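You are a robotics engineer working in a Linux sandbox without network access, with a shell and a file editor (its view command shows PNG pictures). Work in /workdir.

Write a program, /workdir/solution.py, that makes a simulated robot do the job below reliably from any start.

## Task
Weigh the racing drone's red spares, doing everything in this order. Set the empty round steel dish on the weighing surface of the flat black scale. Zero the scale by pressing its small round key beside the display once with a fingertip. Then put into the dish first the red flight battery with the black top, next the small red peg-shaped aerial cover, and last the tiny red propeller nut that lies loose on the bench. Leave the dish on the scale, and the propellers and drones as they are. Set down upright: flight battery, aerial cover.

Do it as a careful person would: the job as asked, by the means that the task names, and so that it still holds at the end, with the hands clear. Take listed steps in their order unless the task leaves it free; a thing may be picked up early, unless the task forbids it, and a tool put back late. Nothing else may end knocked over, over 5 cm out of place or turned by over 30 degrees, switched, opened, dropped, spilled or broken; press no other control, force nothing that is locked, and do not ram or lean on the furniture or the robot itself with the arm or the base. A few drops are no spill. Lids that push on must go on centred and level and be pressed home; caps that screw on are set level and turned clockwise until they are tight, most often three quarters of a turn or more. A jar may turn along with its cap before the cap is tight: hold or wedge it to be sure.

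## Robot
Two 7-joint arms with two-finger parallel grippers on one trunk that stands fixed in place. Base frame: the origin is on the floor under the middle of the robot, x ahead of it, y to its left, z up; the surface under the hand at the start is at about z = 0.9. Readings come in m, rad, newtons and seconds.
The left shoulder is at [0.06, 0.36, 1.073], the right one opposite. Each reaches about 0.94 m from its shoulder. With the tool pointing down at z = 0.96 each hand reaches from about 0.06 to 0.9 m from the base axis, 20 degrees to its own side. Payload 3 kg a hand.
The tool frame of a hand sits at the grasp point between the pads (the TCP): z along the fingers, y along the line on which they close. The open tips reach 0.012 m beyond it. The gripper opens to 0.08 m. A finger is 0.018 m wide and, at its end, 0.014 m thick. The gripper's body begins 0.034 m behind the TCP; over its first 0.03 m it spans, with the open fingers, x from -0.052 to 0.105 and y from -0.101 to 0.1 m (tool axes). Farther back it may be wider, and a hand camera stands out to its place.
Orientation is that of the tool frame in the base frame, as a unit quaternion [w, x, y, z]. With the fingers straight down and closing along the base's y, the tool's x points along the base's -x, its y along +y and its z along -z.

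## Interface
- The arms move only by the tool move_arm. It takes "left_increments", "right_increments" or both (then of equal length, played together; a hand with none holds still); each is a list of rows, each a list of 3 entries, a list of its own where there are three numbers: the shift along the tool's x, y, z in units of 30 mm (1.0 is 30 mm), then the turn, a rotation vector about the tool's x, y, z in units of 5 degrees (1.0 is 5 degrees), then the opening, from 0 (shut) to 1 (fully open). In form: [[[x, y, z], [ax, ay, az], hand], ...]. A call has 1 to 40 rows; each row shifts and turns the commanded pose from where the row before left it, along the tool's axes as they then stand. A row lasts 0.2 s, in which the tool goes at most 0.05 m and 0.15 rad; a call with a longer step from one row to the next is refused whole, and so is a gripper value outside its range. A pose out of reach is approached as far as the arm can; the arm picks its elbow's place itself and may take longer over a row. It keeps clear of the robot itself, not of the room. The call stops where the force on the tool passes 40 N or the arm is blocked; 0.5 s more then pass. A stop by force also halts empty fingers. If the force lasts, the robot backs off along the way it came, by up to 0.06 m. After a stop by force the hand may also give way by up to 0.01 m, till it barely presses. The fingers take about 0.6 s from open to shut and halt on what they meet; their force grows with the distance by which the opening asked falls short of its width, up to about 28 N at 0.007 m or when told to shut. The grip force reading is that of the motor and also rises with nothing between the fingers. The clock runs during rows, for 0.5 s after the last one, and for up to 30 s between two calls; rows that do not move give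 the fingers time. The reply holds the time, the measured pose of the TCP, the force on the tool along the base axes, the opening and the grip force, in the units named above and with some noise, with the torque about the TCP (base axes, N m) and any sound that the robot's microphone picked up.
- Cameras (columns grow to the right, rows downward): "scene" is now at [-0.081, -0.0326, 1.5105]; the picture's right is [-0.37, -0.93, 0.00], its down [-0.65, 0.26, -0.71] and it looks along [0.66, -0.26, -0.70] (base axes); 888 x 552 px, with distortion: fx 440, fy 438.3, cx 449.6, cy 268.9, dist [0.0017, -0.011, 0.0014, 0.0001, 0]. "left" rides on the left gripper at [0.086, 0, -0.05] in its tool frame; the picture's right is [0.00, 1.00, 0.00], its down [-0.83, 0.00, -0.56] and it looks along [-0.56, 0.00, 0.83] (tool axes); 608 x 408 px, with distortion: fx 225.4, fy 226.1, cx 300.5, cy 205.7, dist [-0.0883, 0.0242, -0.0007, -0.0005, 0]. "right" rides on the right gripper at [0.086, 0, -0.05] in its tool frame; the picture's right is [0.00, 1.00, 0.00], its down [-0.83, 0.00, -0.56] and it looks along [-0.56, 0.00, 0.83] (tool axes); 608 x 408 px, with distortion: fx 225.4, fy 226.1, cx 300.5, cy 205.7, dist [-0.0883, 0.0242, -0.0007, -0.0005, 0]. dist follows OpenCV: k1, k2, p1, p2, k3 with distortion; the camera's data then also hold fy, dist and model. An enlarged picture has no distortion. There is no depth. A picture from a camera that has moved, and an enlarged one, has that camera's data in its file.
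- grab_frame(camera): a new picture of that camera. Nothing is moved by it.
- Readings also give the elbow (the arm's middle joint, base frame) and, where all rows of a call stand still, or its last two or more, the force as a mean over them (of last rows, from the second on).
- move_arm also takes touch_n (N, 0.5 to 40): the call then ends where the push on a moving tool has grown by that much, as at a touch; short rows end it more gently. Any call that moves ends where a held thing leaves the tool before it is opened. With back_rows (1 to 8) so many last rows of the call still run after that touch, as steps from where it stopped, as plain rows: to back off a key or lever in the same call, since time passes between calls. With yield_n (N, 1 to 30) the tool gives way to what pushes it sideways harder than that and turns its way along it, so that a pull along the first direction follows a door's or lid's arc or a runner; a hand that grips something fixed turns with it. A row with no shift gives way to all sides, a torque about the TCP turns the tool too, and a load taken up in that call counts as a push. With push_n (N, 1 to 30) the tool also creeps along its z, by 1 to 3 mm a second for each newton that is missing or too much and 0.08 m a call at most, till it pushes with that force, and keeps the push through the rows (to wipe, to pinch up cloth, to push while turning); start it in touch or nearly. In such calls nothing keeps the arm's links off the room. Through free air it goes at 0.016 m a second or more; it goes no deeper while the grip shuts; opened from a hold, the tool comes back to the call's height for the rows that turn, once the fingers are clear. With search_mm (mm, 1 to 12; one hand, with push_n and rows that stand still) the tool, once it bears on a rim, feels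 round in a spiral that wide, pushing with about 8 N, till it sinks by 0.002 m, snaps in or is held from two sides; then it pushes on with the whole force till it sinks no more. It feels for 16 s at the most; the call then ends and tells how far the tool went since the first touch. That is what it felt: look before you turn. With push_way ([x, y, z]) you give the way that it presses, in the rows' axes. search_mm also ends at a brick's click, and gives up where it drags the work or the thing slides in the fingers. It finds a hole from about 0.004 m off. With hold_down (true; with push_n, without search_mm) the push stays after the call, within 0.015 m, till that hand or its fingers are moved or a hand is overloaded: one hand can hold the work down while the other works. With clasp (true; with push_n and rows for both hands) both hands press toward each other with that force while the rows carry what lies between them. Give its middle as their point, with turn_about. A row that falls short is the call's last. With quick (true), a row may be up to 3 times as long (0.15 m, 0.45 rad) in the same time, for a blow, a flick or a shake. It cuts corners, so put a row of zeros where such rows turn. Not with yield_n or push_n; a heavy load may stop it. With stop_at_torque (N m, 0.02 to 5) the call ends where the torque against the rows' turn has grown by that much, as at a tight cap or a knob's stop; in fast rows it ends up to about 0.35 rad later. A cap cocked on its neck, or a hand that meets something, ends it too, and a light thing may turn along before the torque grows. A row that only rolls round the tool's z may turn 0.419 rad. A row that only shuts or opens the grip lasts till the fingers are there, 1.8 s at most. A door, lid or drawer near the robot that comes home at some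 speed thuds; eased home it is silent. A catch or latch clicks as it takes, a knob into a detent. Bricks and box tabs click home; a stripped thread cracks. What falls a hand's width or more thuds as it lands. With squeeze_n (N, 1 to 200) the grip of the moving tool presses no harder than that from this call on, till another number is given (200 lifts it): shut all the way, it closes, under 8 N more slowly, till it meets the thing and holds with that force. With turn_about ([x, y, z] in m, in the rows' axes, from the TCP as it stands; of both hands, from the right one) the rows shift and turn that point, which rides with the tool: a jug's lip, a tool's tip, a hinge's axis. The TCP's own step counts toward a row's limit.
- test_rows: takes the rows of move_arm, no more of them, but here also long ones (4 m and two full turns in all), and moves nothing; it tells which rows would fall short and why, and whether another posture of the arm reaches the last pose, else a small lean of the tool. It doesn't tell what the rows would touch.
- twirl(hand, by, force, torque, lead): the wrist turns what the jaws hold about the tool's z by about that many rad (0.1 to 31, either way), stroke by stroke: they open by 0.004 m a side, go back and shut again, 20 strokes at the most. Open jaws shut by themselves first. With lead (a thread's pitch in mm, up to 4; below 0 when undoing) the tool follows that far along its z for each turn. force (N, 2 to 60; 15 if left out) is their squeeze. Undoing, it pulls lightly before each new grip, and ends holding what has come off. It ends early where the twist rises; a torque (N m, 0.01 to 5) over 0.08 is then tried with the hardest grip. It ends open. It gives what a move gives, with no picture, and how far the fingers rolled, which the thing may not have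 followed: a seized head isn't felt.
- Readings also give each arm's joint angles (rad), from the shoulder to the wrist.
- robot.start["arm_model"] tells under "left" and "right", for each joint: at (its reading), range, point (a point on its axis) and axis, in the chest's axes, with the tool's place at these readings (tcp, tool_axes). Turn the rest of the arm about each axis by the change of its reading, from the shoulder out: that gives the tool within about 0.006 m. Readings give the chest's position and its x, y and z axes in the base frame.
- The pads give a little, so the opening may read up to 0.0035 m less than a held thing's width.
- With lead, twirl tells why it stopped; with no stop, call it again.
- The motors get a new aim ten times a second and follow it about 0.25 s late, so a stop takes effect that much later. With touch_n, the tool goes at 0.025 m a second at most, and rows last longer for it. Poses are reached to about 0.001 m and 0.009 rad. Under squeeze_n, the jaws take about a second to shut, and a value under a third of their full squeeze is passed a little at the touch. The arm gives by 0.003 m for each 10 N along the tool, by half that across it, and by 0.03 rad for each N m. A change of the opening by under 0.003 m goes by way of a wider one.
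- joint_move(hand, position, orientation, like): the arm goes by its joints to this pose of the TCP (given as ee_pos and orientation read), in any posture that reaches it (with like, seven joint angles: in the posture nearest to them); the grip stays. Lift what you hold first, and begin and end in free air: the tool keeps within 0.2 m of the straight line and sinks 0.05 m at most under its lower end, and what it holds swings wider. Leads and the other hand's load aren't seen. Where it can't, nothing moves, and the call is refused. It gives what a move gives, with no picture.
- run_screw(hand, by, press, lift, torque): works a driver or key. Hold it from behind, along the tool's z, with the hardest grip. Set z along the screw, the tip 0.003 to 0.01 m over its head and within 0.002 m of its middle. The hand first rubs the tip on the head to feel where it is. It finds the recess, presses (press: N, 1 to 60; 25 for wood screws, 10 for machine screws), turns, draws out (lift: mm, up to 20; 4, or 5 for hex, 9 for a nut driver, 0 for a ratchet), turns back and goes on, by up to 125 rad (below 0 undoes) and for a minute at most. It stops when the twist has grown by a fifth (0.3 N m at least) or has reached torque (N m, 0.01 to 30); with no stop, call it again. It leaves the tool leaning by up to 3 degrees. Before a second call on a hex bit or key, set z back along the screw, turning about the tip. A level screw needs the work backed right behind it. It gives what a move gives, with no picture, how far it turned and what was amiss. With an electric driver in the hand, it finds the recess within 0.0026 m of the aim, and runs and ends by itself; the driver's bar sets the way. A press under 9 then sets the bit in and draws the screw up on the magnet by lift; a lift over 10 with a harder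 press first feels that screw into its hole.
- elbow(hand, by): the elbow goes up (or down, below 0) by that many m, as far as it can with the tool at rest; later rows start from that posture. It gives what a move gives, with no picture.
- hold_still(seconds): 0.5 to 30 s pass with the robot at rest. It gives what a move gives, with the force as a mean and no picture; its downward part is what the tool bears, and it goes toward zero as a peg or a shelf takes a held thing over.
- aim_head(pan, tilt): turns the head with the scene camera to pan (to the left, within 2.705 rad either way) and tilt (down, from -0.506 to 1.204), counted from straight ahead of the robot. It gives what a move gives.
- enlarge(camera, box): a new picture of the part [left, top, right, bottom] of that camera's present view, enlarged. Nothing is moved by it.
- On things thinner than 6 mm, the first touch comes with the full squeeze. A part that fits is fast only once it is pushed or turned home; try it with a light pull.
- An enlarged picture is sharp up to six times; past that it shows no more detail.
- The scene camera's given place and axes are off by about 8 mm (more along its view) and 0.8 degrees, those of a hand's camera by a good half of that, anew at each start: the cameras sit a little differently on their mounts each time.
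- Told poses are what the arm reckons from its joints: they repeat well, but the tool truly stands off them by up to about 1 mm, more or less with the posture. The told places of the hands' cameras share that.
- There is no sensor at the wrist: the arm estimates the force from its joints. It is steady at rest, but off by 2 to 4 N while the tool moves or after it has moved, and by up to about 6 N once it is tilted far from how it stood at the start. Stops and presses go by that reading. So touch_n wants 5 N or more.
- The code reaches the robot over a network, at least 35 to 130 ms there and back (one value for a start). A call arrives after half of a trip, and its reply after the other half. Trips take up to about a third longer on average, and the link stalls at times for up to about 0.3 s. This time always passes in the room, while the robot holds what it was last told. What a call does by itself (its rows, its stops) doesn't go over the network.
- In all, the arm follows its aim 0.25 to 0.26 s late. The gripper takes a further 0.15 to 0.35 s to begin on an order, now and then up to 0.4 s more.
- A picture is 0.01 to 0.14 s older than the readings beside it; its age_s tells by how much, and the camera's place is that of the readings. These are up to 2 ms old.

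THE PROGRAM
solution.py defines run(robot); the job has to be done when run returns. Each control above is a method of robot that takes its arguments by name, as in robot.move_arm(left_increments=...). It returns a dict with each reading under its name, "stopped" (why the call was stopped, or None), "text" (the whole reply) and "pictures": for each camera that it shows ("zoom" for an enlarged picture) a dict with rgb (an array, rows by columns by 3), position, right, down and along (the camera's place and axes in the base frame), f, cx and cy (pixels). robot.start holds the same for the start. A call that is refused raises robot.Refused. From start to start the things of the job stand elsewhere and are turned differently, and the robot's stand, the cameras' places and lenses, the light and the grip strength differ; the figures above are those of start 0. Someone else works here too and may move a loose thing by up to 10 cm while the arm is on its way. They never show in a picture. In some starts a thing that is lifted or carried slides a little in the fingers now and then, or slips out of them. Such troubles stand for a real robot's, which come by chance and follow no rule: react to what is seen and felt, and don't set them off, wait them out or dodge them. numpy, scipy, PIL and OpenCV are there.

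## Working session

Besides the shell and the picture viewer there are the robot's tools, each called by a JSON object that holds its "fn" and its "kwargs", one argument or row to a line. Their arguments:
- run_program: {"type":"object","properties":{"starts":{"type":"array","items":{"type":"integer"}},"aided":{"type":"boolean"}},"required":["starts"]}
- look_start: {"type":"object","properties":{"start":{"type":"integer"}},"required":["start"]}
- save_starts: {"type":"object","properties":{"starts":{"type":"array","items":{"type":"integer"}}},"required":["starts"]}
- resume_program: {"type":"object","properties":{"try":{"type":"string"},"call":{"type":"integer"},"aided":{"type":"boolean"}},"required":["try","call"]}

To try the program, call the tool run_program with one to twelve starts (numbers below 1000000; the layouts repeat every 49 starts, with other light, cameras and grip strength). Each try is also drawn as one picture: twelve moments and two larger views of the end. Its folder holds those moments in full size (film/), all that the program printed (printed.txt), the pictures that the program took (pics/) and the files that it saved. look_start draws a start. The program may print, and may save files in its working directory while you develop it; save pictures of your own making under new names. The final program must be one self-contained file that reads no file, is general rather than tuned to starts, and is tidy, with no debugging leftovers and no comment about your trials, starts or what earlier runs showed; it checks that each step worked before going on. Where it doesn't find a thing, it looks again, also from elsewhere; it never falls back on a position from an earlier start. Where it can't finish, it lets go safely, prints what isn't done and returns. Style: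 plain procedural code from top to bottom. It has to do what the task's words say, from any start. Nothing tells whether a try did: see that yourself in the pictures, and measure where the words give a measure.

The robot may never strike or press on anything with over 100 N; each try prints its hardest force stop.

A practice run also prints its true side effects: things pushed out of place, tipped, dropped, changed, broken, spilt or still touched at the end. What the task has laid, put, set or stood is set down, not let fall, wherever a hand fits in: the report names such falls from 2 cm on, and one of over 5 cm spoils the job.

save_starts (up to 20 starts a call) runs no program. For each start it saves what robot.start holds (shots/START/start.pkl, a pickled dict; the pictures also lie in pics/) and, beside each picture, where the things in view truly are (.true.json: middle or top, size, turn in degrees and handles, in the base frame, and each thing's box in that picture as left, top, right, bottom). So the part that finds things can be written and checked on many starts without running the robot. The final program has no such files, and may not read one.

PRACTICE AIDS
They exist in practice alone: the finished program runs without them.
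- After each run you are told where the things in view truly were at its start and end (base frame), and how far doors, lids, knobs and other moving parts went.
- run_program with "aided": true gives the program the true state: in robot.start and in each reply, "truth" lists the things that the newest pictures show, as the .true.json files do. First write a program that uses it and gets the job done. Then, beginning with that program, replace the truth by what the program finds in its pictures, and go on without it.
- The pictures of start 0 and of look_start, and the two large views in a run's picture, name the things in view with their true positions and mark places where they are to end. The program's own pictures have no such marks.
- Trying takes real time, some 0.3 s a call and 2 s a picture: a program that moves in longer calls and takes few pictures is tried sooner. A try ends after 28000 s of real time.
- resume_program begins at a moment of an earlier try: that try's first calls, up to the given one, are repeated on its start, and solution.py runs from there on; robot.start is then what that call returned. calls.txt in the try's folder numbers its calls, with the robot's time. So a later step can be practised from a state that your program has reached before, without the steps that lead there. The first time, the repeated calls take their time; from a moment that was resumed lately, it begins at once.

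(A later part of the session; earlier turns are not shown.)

{"fn": "run_program", "kwargs": {
  "starts": [5,17],
  "aided": true
}}

```text
start 5: the program ran to its end; ended at 431 s after 297 calls; force stops 0; side effects: none; picture: runs/013_start5/film.png
truly, at the start (base frame, m): steel parts dish middle [0.37, -0.22, 0.921], turned -90.0 degrees; kitchen scale pan top [0.332, 0.06, 0.918], turned 90.0 degrees; kitchen scale tare button middle [0.424, 0.109, 0.919], slid to -0.0 (shut 0.0, open 0.002); flight battery middle [0.492, -0.231, 0.939], turned -68.0 degrees; dish top [0.37, -0.22, 0.914], turned -90.0 degrees; aerial cover middle [0.827, 0.024, 0.914], turned -90.0 degrees; propeller nut middle [0.377, -0.076, 0.903], turned -90.0 degrees; propeller nut middle [0.421, 0.201, 1.072], turned -90.0 degrees; research drone rear right motor middle [0.421, 0.201, 1.054], turned to -0.0 degrees (shut 0.0, open 360.0); large clockwise propeller middle [0.517, -0.333, 0.986], turned -22.0 degrees; survey drone front left motor middle [0.499, -0.325, 0.976], turned to 0.0 degrees (shut 0.0, open 360.0); propeller nut middle [0.655, 0.302, 1.07], turned -90.0 degrees; second research drone front right motor middle [0.655, 0.302, 1.052], turned to -0.0 degrees (shut 0.0, open 360.0); propeller nut middle [0.813, -0.208, 0.936], turned -90.0 degrees; sensor frame middle [0.715, -0.593, 0.953], turned -90.0 degrees; propeller nut middle [0.637, -0.159, 0.936], turned -90.0 degrees
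truly, at the end (base frame, m): steel parts dish middle [0.336, 0.061, 0.939], turned 172.0 degrees; kitchen scale pan top [0.332, 0.06, 0.918], turned 90.0 degrees; kitchen scale tare button middle [0.424, 0.109, 0.919], slid to -0.0 (shut 0.0, open 0.002); flight battery middle [0.32, 0.033, 0.971], turned 88.0 degrees; dish top [0.336, 0.061, 0.932], turned 172.0 degrees; aerial cover middle [0.309, 0.081, 0.946], turned -149.0 degrees; propeller nut middle [0.366, 0.069, 0.935], turned -64.0 degrees; propeller nut middle [0.382, 0.512, 1.072], turned -90.0 degrees; research drone front left motor middle [0.382, 0.512, 1.054], turned to 0.0 degrees (shut 0.0, open 360.0); propeller nut middle [0.546, 0.421, 1.072], turned -90.0 degrees; research drone rear left motor middle [0.546, 0.421, 1.054], turned to 0.0 degrees (shut 0.0, open 360.0); usb plug middle [0.299, 0.452, 1.019], turned -122.0 degrees; research drone middle [0.399, 0.356, 1.032], turned -90.0 degrees; usb cable middle [0.317, 0.473, 1.004]; usb plug middle [0.276, 0.436, 1.017], turned -122.0 degrees; propeller nut middle [0.251, 0.282, 1.072], turned -90.0 degrees
truly, parts that move: kitchen scale tare button slides from 0 (shut) to 2 (open) mm: -0 at the start, -0 to 1.5 on the way, -0 at the end; research drone rear right motor turns from 0 (shut) to 360 (open) degrees: -0 at the start, -0 to -0 on the way, -0 at the end; survey drone front left motor turns from 0 (shut) to 360 (open) degrees: 0 at the start, -26.7 to 0.6 on the way, -26.7 at the end; second research drone front right motor turns from 0 (shut) to 360 (open) degrees: -0 at the start, -0 to -0 on the way, -0 at the end; research drone front left motor turns from 0 (shut) to 360 (open) degrees: 0 at the start, 0 to 0 on the way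, 0 at the end; research drone rear left motor turns from 0 (shut) to 360 (open) degrees: 0 at the start, 0 to 0 on the way, 0 at the end; research drone front right motor turns from 0 (shut) to 360 (open) degrees: -0 at the start, -0 to -0 on the way, -0 at the end; far racing drone front left motor turns from 0 (shut) to 360 (open) degrees: -0 at the start, -0 to -0 on the way, -0 at the end
True

start 17: the program ran to its end; ended at 340 s after 206 calls; force stops 0; side effects: none; picture: runs/013_start17/film.png
truly, at the start (base frame, m): steel parts dish middle [0.388, -0.217, 0.921], turned 3.0 degrees; kitchen scale pan top [0.382, 0.06, 0.918], turned 90.0 degrees; kitchen scale tare button middle [0.474, 0.108, 0.919], slid to -0.0 (shut 0.0, open 0.002); flight battery middle [0.563, -0.218, 0.939], turned 146.0 degrees; dish top [0.388, -0.217, 0.914], turned 3.0 degrees; aerial cover middle [0.877, 0.023, 0.914], turned -90.0 degrees; propeller nut middle [0.427, -0.076, 0.903], turned -90.0 degrees; propeller nut middle [0.471, 0.201, 1.072], turned -90.0 degrees; propeller nut middle [0.548, -0.325, 0.993], turned -90.0 degrees; research drone rear right motor middle [0.471, 0.201, 1.054], turned to -0.0 degrees (shut 0.0, open 360.0); large clockwise propeller middle [0.566, -0.333, 0.986], turned -22.0 degrees; survey drone front left motor middle [0.548, -0.325, 0.976], turned to 0.0 degrees (shut 0.0, open 360.0); survey drone middle [0.461, -0.479, 1.004], turned -90.0 degrees; propeller nut middle [0.339, -0.343, 0.993], turned -90.0 degrees; large anticlockwise propeller middle [0.322, -0.353, 0.986], turned -150.0 degrees; propeller nut middle [0.3, 0.283, 1.072], turned -90.0 degrees
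truly, at the end (base frame, m): steel parts dish middle [0.38, 0.06, 0.939], turned -178.0 degrees; kitchen scale pan top [0.382, 0.06, 0.918], turned 90.0 degrees; kitchen scale tare button middle [0.474, 0.108, 0.919], slid to -0.0 (shut 0.0, open 0.002); flight battery middle [0.364, 0.032, 0.971], turned 179.0 degrees; dish top [0.38, 0.06, 0.932], turned -178.0 degrees; aerial cover middle [0.417, 0.044, 0.946], turned 138.0 degrees; propeller nut middle [0.384, 0.092, 0.935], turned 47.0 degrees; propeller nut middle [0.43, 0.512, 1.072], turned -90.0 degrees; research drone front left motor middle [0.43, 0.512, 1.054], turned to -0.0 degrees (shut 0.0, open 360.0); usb plug middle [0.348, 0.452, 1.019], turned -122.0 degrees; usb plug middle [0.325, 0.436, 1.017], turned -122.0 degrees; research drone rear left motor middle [0.595, 0.422, 1.054], turned to -0.0 degrees (shut 0.0, open 360.0); propeller nut middle [0.3, 0.283, 1.072], turned -90.0 degrees; usb plug middle [0.312, 0.419, 1.016], turned -122.0 degrees; research drone middle [0.449, 0.357, 1.032], turned -90.0 degrees; research drone front right motor middle [0.3, 0.283, 1.054], turned to -0.0 degrees (shut 0.0, open 360.0)
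truly, parts that move: kitchen scale tare button slides from 0 (shut) to 2 (open) mm: -0 at the start, -0 to 1.5 on the way, -0 at the end; research drone rear right motor turns from 0 (shut) to 360 (open) degrees: -0 at the start, -0 to -0 on the way, -0 at the end; survey drone front left motor turns from 0 (shut) to 360 (open) degrees: 0 at the start, 0 to 0 on the way, 0 at the end; research drone front left motor turns from 0 (shut) to 360 (open) degrees: -0 at the start, -0 to -0 on the way, -0 at the end; research drone rear left motor turns from 0 (shut) to 360 (open) degrees: -0 at the start, -0 to -0 on the way, -0 at the end; research drone front right motor turns from 0 (shut) to 360 (open) degrees: -0 at the start, -0 to -0 on the way, -0 at the end; second research drone front right motor turns from 0 (shut) to 360 (open) degrees: -0 at the start, -0 to -0 on the way, -0 at the end; far racing drone front left motor turns from 0 (shut) to 360 (open) degrees: -0 at the start, -0 to -0 on the way, -0 at the end
The dish slipped from the fingers.
True
```

```bash
cd /workdir && cat build.sh && wc -l src/*.py && cat src/a_head.py src/b_pictures.py
```

```text
#!/bin/bash
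# build.sh dev | final
cd /workdir
if [ "$1" = dev ]; then cat src/[a-z]_*.py > solution.py; else cat src/[a-y]_*.py | grep -v '#DEBUG' > solution.py; fi
python -c "import ast;ast.parse(open('solution.py').read())"; wc -l solution.py
  132 src/a_head.py
  316 src/b_pictures.py
  264 src/c_plan.py
  223 src/d_move.py
  157 src/e_job.py
   66 src/z_dev.py
 1158 total
"""Weigh the racing drone's red spares.

The hands first fly over the bench to calibrate the cameras, map the clutter and find the
things. Every grasp and set-down is then chosen for its clearance in that map, corrected by a
close look, and checked by the finger gap and by another look.
"""
import itertools

import cv2
import numpy as np
from scipy import ndimage
from scipy.optimize import least_squares
from scipy.spatial.transform import Rotation

UP = np.array([0.0, 0.0, 1.0])
BENCH = 0.9
SIDE = {'left': 1, 'right': -1}

# Shapes of the things, each in a frame at the middle of its foot with z up.
HEIGHT = {'scale': 0.018, 'dish': 0.042, 'battery': 0.074, 'cover': 0.029, 'nut': 0.007}
RADIUS = {'scale': 0.095, 'dish': 0.074, 'battery': 0.025, 'cover': 0.0125, 'nut': 0.006}
DISH_FLOOR = (0.0615, 0.014)                # radius and height
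PAN = np.array([-0.018, 0.0, 0.018])        # middle of the weighing surface
KEY = np.array([0.074, 0.049, 0.021])       # top of the zero key
DISPLAY = np.array([0.074, 0.0, 0.018])

# The grid over the bench in which the clutter is mapped.
CELL = 0.004
CORNER = np.array([0.14, -0.62, BENCH])
CELLS = np.array([240, 300, 90])

# Directions, spread evenly over the sphere, from which the things' outlines are tabulated.
SIGHTS = np.array([(np.sqrt(1 - z * z) * np.cos(2.39996 * k), np.sqrt(1 - z * z) * np.sin(2.39996 * k), z)
                   for k, z in enumerate(np.linspace(-1, 1, 400))])

rng = np.random.default_rng(0)
state = {}      # the robot, its last readings and the maps
mounts = {}     # camera -> shift and turn of the camera on its mount
gains = {}      # camera -> white balance
things = {}     # name -> (position, axes) where it was last seen
arms = {}       # hand -> commanded opening, elbow swivel and load


# ---------------------------------------------------------------- geometry

def unit(v):
    return v / np.maximum(np.linalg.norm(v, axis=-1, keepdims=True), 1e-9)


def dot(a, b):
    return (a * b).sum(-1, keepdims=True)


def norm(v):
    return np.linalg.norm(v, axis=-1)


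def ramp(x, zero, one):
    return np.clip((x - zero) / (one - zero), 0, 1)


def apply(axes, v):
    return (axes @ np.asarray(v)[..., None])[..., 0]


def turn(order, *degrees):
    """Rotation matrices from Euler angles, which may be arrays."""
    angles = np.stack(np.broadcast_arrays(*degrees), -1).astype(float)
    return Rotation.from_euler(order, angles, degrees=True).as_matrix()


def spin(yaw):
    return turn('ZX', yaw, 0)


def tool_axes(yaw, lean=0, bank=0):
    """Fingers down, turned by yaw, banked along the closing line and leant about it."""
    return turn('ZXY', yaw, bank, lean) @ np.diag([-1.0, 1.0, -1.0])


def lattice(*ticks):
    return np.stack(np.meshgrid(*ticks, indexing='ij'), -1).reshape(-1, len(ticks))


def block(*excess):
    """Signed distance to a box or cylinder, from the excess over each of its bounds."""
    excess = np.stack(excess)
    return np.sqrt((np.maximum(excess, 0) ** 2).sum(0)) + np.minimum(excess.max(0), 0)


def solid(name, points):
    """Signed distance to a thing from points in its own frame."""
    x, y, z = np.moveaxis(points, -1, 0)
    r, level = np.hypot(x, y), np.maximum(-z, z - HEIGHT[name])
    if name == 'scale':
        return block(block(abs(x) - 0.08, abs(y) - 0.059) - 0.015, level)
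    if name == 'battery':
        return block(abs(x) - 0.0172, abs(y) - 0.0155, level + 0.002) - 0.002
    if name == 'dish':
        wall = 0.94 * (r - RADIUS[name]) + 0.34 * (HEIGHT[name] - z)
        return np.minimum(block(abs(wall + 0.001) - 0.0015, level),
                          block(wall, np.maximum(-z, z - DISH_FLOOR[1])))
    shaft, flange = (0.008, 0.003) if name == 'cover' else (0.0042, 0.002)
    return np.minimum(block(r - shaft, level), block(r - RADIUS[name], np.maximum(-z, z - flange)))


def distance_to(name, points):
    position, axes = things[name]
    return solid(name, (points - position) @ axes)


def point_of(name, local):
    position, axes = things[name]
    return position + apply(axes, local)


def middle(name):
    return point_of(name, UP * HEIGHT[name] / 2)


def ground(name, points):
    """The points, lowered onto what would bear that thing there: bench, scale or dish."""
    points = points * [1, 1, 0] + UP * BENCH
    if name != 'scale':
        points[..., 2] += HEIGHT['scale'] * (distance_to('scale', points + UP * 0.01) < 0)
    if name not in ('scale', 'dish'):
        floor = point_of('dish', UP * DISH_FLOOR[1])
        inside = norm((points - floor)[..., :2]) < DISH_FLOOR[0]
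        points[..., 2] = np.where(inside, floor[2], points[..., 2])
    return points


# ---------------------------------------------------------------- pictures

def make_view(camera, picture):
    """An undistorted picture with its camera's data and a mask of the usable pixels."""
    lens = np.array([[picture['f'], 0, picture['cx']],
                     [0, picture.get('fy', picture['f']), picture['cy']], [0, 0, 1.0]])
    distortion = np.array(picture.get('dist', np.zeros(5)), float)
    rgb = cv2.undistort(np.asarray(picture['rgb'], np.uint8), lens, distortion)
    view = {'camera': camera, 'lens': lens, 'rgb': rgb, 'seen': np.ones(rgb.shape[:2], np.uint8),
            'position': np.array(picture['position'], float),
            'axes': np.column_stack([picture['right'], picture['down'], picture['along']])}
    correct_mount(view)
    return view


def correct_mount(view):
    error = mounts[view['camera']]
    view['eye'] = view['position'] + view['axes'] @ error[:3]
    view['matrix'] = view['lens'] @ (view['axes'] @ Rotation.from_rotvec(error[3:]).as_matrix()).T


def project(view, points):
    pixel = (points - view['eye']) @ view['matrix'].T
    return pixel[..., :2] / np.maximum(pixel[..., 2:], 1e-3)


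def pixels(view, points):
    """Rows and columns of points in a view, and which of them it shows."""
    pixel = project(view, points).round().astype(int)
    height, width = view['seen'].shape
    row, column = pixel[..., 1].clip(0, height - 1), pixel[..., 0].clip(0, width - 1)
    return row, column, (row == pixel[..., 1]) & (column == pixel[..., 0]) & (view['seen'][row, column] > 0)


def mask_fingers(view, position, axes, gap):
    for side in (-1, 1):
        corners = np.array([(x, side * (gap / 2 + y), z)
                            for z, wide, thick in ((0.013, 0.011, 0.017), (-0.034, 0.015, 0.035))
                            for x in (-wide, wide) for y in (-0.002, thick)])
        outline = cv2.convexHull(project(view, position + corners @ axes.T).astype(np.int32))
        cv2.fillConvexPoly(view['seen'], outline, 0)


def calibrate(views):
    """Find how the cameras sit on their mounts: rays to the same feature have to meet."""
    sift, features = cv2.SIFT_create(contrastThreshold=0.015, enable_precise_upscale=True), []
    for view in views:
        grey = 255 * (cv2.cvtColor(view['rgb'], cv2.COLOR_RGB2GRAY) / 255) ** 0.7
        keys, codes = sift.detectAndCompute(grey.astype(np.uint8), view['seen'])
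        features.append(([(*key.pt, 1) for key in keys], np.sqrt(codes / codes.sum(1, keepdims=True))))
    pairs, spots = [], []
    for i, j in itertools.combinations(range(len(views)), 2):
        if norm(views[i]['eye'] - views[j]['eye']) > 0.02:
            for best, second in cv2.BFMatcher().knnMatch(features[i][1], features[j][1], k=2):
                if best.distance < 0.75 * second.distance:
                    pairs.append((i, j))
                    spots.append((features[i][0][best.queryIdx], features[j][0][best.trainIdx]))
    pairs, spots = np.array(pairs), np.array(spots)

    def misses(errors):
        mounts.update(zip(mounts, errors.reshape(3, 6)))
        for view in views:
            correct_mount(view)
        rays = unit(apply(np.linalg.inv([view['matrix'] for view in views])[pairs], spots))
        base = np.diff(np.array([view['eye'] for view in views])[pairs], axis=1)
        skew = dot(np.cross(rays[:, 0], rays[:, 1]), base[:, 0])[:, 0]
        return np.r_[225 * skew / norm(norm(np.cross(base, rays))), errors / 0.02]

    errors = np.zeros(18)
    for limit in (10, 1.5, 0.8):
        good = abs(misses(errors)[:len(pairs)]) < limit
        pairs, spots = pairs[good], spots[good]
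        errors = least_squares(misses, errors, loss='soft_l1', f_scale=0.3, x_scale=0.005).x
    misses(errors)


def white_balance(views):
    """Channel gains that give the bench, which fills most of these views, its beige."""
    points = lattice(np.arange(0.35, 0.85, 0.01), np.arange(-0.3, 0.3, 0.01), [BENCH])
    colours = []
    for view in views:
        row, column, shown = pixels(view, points)
        colours.append(view['rgb'][row, column][shown] + 0.5)
    colours = np.vstack(colours)
    colours = colours[(colours[:, 1] > 105) & (colours[:, 1] < 215)]
    return np.median((colours[:, 1:2] + [14, 0, -21]) / colours, 0).astype(np.float32)


RED, DARK, PALE, GREEN, GLOSSY, STEEL, EDGE, BARE, NOT_RED, PLAIN = range(10)


def classify(view):
    """Give each pixel its share in the classes above."""
    view['colour'] = cv2.GaussianBlur(view['rgb'].astype(np.float32), (0, 0), 0.7) * gains[view['camera']]
    r, g, b = cv2.split(view['colour'])
    tinge = g - (r + b) / 2
    red = ramp((r - 1.5 * g + 0.5 * b) / (r + 25), 0.1, 0.38)
    bare = (ramp((r - b) / np.minimum(0.2 * g + 3, 17), 0.75, 1.25) * ramp(r - b, 60, 50)
            * ramp(abs(tinge - 3), 11, 7) * ramp(g, 32, 45) * (1 - red))
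    steel = (1 - bare) * (1 - red)
    dark = steel * ramp(g, 110, 60)
    green = ramp(tinge, 3, 8) * ramp(g - r, 0, 5) * ramp(g - r, 40, 30) * ramp(g, 60, 90)
    light = cv2.GaussianBlur(np.log(g + 30), (0, 0), 0.6)
    edge = cv2.magnitude(cv2.Sobel(light, -1, 1, 0), cv2.Sobel(light, -1, 0, 1))
    edge = cv2.GaussianBlur(ramp(edge, 0.1, 0.5), (0, 0), 1.5)
    view['classes'] = (255 * cv2.merge([
        red, dark, (1 - red) * ramp(g, 60, 100), green, (steel * (1 - green) + dark) / 2, steel * (1 - 0.6 * edge),
        edge, bare, 1 - red, (1 - red) * (1 - 0.7 * steel * ramp(g, 80, 45))])).astype(np.uint8)


# ---------------------------------------------------------------- the map of the clutter

def stereo_points(first, second):
    """Points on whatever is not bare bench, from two views side by side."""
    base = second['eye'] - first['eye']
    right, focal = unit(base), 300
    down = unit(np.cross(first['matrix'][2], right))
    level = np.array([[focal, 0, 500], [0, focal, 270], [0, 0, 1]]) @ [right, down, np.cross(right, down)]
    pair = [cv2.warpPerspective((255 * ramp(view['colour'], 0, 255) ** 0.6).astype(np.uint8),
                                level @ np.linalg.inv(view['matrix']), (900, 540)) for view in (first, second)]
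    matcher = cv2.StereoSGBM_create(0, 96, 5, 300, 2400, 1, uniquenessRatio=12, speckleWindowSize=60,
                                    speckleRange=1, mode=cv2.STEREO_SGBM_MODE_HH)
    shift = matcher.compute(*pair) / 16
    row, column = np.nonzero(shift > 15)
    depth = focal * norm(base) / shift[row, column]
    points = first['eye'] + depth[:, None] * np.c_[column, row, np.ones(len(row))] @ np.linalg.inv(level).T
    for view in (first, second):
        row, column, shown = pixels(view, points)
        points = points[shown & (ndimage.maximum_filter(view['classes'][..., BARE], 3)[row, column] < 128)]
    return points


def cells_of(points):
    index = ((points - CORNER) / CELL).round().astype(int).clip(0, CELLS - 1)
    return index[..., 0], index[..., 1], index[..., 2]


def seen_through(views, points):
    """In how many of the views bare bench shows at these points."""
    count = np.zeros(len(points), int)
    for view in views:
        row, column, shown = pixels(view, points)
        count += shown & (ndimage.minimum_filter(view['classes'][..., BARE], 3)[row, column] > 128)
    return count


def map_heights(views):
    """The height of the clutter over each cell of the bench, and where the bench is bare."""
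    hits, votes = np.zeros(CELLS, np.uint8), np.zeros(CELLS, np.uint8)
    for first, second in zip(views[::2], views[1::2]):
        points = stereo_points(first, second)
        hit = np.zeros(CELLS, np.uint8)
        hit[cells_of(points[((points > CORNER) & (points < CORNER + CELL * CELLS)).all(1)])] = 1
        hits += hit
        votes += ndimage.maximum_filter(hit, (1, 1, 3))
    cells = np.argwhere((votes >= 2) & (2 * hits > ndimage.maximum_filter(hits, (1, 1, 5))))
    cells = cells[seen_through(views, CORNER + CELL * cells) < 3]
    full = np.zeros(CELLS, np.float32)
    full[tuple(cells.T)] = 1
    cells = cells[ndimage.uniform_filter(full, 5)[tuple(cells.T)] * 125 > 6.5]
    state['heights'] = np.zeros(CELLS[:2])
    np.maximum.at(state['heights'], (cells[:, 0], cells[:, 1]), CELL * cells[:, 2])
    state['bare'] = seen_through(views, bench_cells().reshape(-1, 3)).reshape(CELLS[:2]) >= 3


def bench_cells():
    return CORNER + CELL * lattice(range(CELLS[0]), range(CELLS[1]), [0]).reshape(*CELLS[:2], 3)


def map_clutter():
    """Take the things of the job out of the map, and tabulate the distance to what is left."""
    for name, (position, axes) in things.items():
        if name == 'scale':
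            under = distance_to(name, bench_cells()) < 0.008
        else:
            under = norm(bench_cells() - position) < RADIUS[name] + (0.005 if name == 'cover' else 0.012)
        under &= state['heights'] < min(HEIGHT[name] + 0.035, 0.082)
        state['heights'][under], state['bare'][under] = 0, True
    levels = CELL * np.arange(CELLS[2])
    filled = (levels <= state['heights'][..., None]) & (state['heights'][..., None] > 0)
    state['room'] = ndimage.distance_transform_edt(~filled, CELL).astype(np.float32)


# ---------------------------------------------------------------- finding the things

def outline(name, eyes, rays):
    """Cast rays from each eye (in the thing's frame) at a thing.

    Gives the points where they hit it or just pass it, and the class that a picture should show
    there; rays that pass far off come last, with the class -1.
    """
    margin = {'scale': 0.008, 'dish': 0.008, 'battery': 0.005}.get(name, 0.0035)
    centre = UP * HEIGHT[name] / 2
    reach = np.hypot(RADIUS[name] * (1.25 if name == 'scale' else 1), centre[2]) + margin
    sight = unit(centre - eyes)[:, None]
    across = unit(np.cross(sight, [0.31, 0.53, 0.79]))
    k = np.random.default_rng(0).permutation(rays)[:, None]
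    points = centre + reach * np.sqrt(k / rays) * (np.cos(2.39996 * k) * across
                                                   + np.sin(2.39996 * k) * np.cross(sight, across))
    way = unit(points - eyes[:, None])
    points = points - reach * way
    nearest, miss = points.copy(), np.ones(points.shape[:2])
    for _ in range(32):
        distance = solid(name, points)
        closer = distance < miss
        nearest[closer], miss[closer] = points[closer], distance[closer]
        points += way * (np.maximum(distance, reach / 25) * (distance > 1e-4))[..., None]
    x, y, z = np.moveaxis(nearest, -1, 0)
    paint, backdrop = RED, NOT_RED
    if name == 'scale':
        paint, backdrop = np.where((abs(x - DISPLAY[0]) < 0.0125) & (abs(y) < 0.03), GREEN, GLOSSY), BARE
    elif name == 'dish':
        ring = (z > HEIGHT[name] - 0.002) | (np.hypot(np.hypot(x, y) - DISH_FLOOR[0], z - DISH_FLOOR[1]) < 0.0015)
        paint, backdrop = np.where(ring, EDGE, STEEL), BARE
    elif name == 'battery':
        label = (abs(y) > 0.016) & (abs(x) < 0.0155)
        black = (abs(z - 0.0355) > 0.033) | (label & (abs(z - 0.039) > 0.023))
        paint, backdrop = np.where(black, DARK, np.where(label, PALE, RED)), PLAIN
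    paint = np.where(miss <= 1e-4, paint, np.where(miss < margin, backdrop, -1))
    order = np.argsort(paint < 0, axis=1, kind='stable')[:, :(paint >= 0).sum(1).max()]
    return np.take_along_axis(nearest, order[..., None], 1), np.take_along_axis(paint, order, 1)


def agreement(view, positions, axes, points, paint):
    """How well one view shows an outline in each of these poses: 0 to 1, or -1 out of sight."""
    row, column, shown = pixels(view, positions[:, None] + points @ axes.transpose(0, 2, 1))
    value = view['classes'][row, column, paint]
    score, weights, around = 0, 1e-6, 1
    for kind in np.flatnonzero(np.bincount(paint.ravel() + 1)[1:]):
        used = shown & (paint == kind)
        area = used.sum(1)
        share = (value * used).sum(1) / np.maximum(255 * area, 1)
        if kind >= BARE:
            around = 0.7 + 0.3 * share if kind == BARE else share ** 2
        else:
            weight = (paint == kind).sum(1) * {RED: 3, EDGE: 8, GREEN: 10}.get(kind, 1)
            score, weights = score + weight * np.log(0.05 + 0.95 * share), weights + weight
    in_sight = (shown & (paint >= 0)).sum(1) > 0.6 * (paint >= 0).sum(1)
    return np.where(in_sight, np.exp(score / weights) * around, -1)


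def consensus(scores):
    """The mean over the better views, since others may be blocked; two at least, if there are two."""
    scores = -np.sort(-np.array(scores), 0)
    needed = np.maximum(np.ceil((scores >= 0).sum(0) * 0.6), min(2, len(scores)))
    return (scores.clip(0) * (np.arange(len(scores))[:, None] < needed)).sum(0) / needed


def resting_poses(name):
    """The ways a thing can rest: its axes, and the height of its middle over the ground."""
    yaws = {'scale': range(0, 360, 15), 'battery': range(0, 180, 20)}.get(name, [0])
    poses = [(spin(yaw), HEIGHT[name] / 2) for yaw in yaws]
    lying = {'battery': [(90, 0, 0.019), (90, 90, 0.019)], 'cover': [(100, 0, 0.01)]}.get(name, [])
    return poses + [(turn('ZYZ', yaw, tip, roll), height)
                    for tip, roll, height in lying for yaw in range(0, 360, 30)]


def refine(name, views, position, axes, spread, normal=UP):
    """Slide and turn a pose in the plane with that normal till it fits best: score, position, axes."""
    centre = UP * HEIGHT[name] / 2
    pivot = position + axes @ centre
    views = [view for view in views if pixels(view, pivot)[2]] or views
    swing = 0.1 if name == 'scale' else 0.25 * (name == 'battery' or axes[:, 2] @ normal < 0.9)
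    for shrink in (1, 0.7, 0.45, 0.3, 0.15):
        angles = np.unique(np.linspace(-swing, swing, 5)) * shrink
        turned = Rotation.from_rotvec(angles[:, None] * normal).as_matrix() @ axes
        which = np.arange(150) % len(turned)
        pivots = pivot + np.cross(rng.normal(size=(150, 3)), normal) * spread * shrink
        pivots[:len(turned)] = pivot
        scores = []
        for view in views:
            points, paint = outline(name, (view['eye'] - pivot) @ turned + centre, 500 + 3000 // len(views))
            scores.append(agreement(view, pivots - turned[which] @ centre, turned[which], points[which], paint[which]))
        score = consensus(scores)
        pivot, axes = pivots[score.argmax()], turned[which[score.argmax()]]
    return score.max(), pivot - axes @ centre, axes


def locate(name, views, near, reach):
    """The best fit of a thing within reach of a point: its score, position and axes."""
    step = min(RADIUS[name] / 3, 0.012 if name == 'scale' else 0.006)
    ticks = np.arange(-reach, reach, step)
    spots = ground(name, near + lattice(ticks, ticks, [0]))
    kind, hints, looks = {'scale': GLOSSY, 'dish': STEEL}.get(name, RED), 0, 0
    for view in views:
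        row, column, shown = pixels(view, spots + UP * min(HEIGHT[name] / 2, 0.025))
        hint = (shown & (view['classes'][row, column, kind] > 80)).reshape(len(ticks), -1)
        hints = hints + ndimage.maximum_filter(hint, 9 if name == 'battery' else 3).ravel() * shown
        looks = looks + shown
    clutter = ndimage.minimum_filter(state['heights'], 5)[cells_of(spots)[:2]]
    spots = spots[(hints > 0.4 * looks) & (clutter < HEIGHT[name] + 0.02)]
    if not len(spots):
        return 0, None, None
    views = sorted(views, key=lambda view: -pixels(view, spots)[2].mean())
    rests = resting_poses(name)
    axes = np.repeat([rest[0] for rest in rests], len(spots), 0)
    positions = np.vstack([spots + UP * rest[1] for rest in rests]) - axes @ (UP * HEIGHT[name] / 2)
    points, paint = state['outlines'][name]
    for count, used in ((100, views[:4]), (400, views)):
        score = []
        for part in np.array_split(np.arange(len(axes)), len(axes) // 1500 + 1):
            sides = [(apply(axes[part].transpose(0, 2, 1), view['eye'] - positions[part]) @ SIGHTS.T).argmax(1)
                     for view in used]
            score.append(consensus([agreement(view, positions[part], axes[part], points[k, :count], paint[k, :count])
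                                    for view, k in zip(used, sides)]))
        best = np.argsort(-np.concatenate(score))[:800]
        positions, axes = positions[best], axes[best]
    fits = []
    while len(positions) and len(fits) < 3:
        fits.append(refine(name, views, positions[0], axes[0], step))
        other = (norm(positions - positions[0]) > RADIUS[name]) | (abs(axes[:, 2] - axes[0, 2]).max(1) > 0.5)
        positions, axes = positions[other], axes[other]
    state['fits'] = fits  #DEBUG
    return max(fits, key=lambda fit: fit[0])
```

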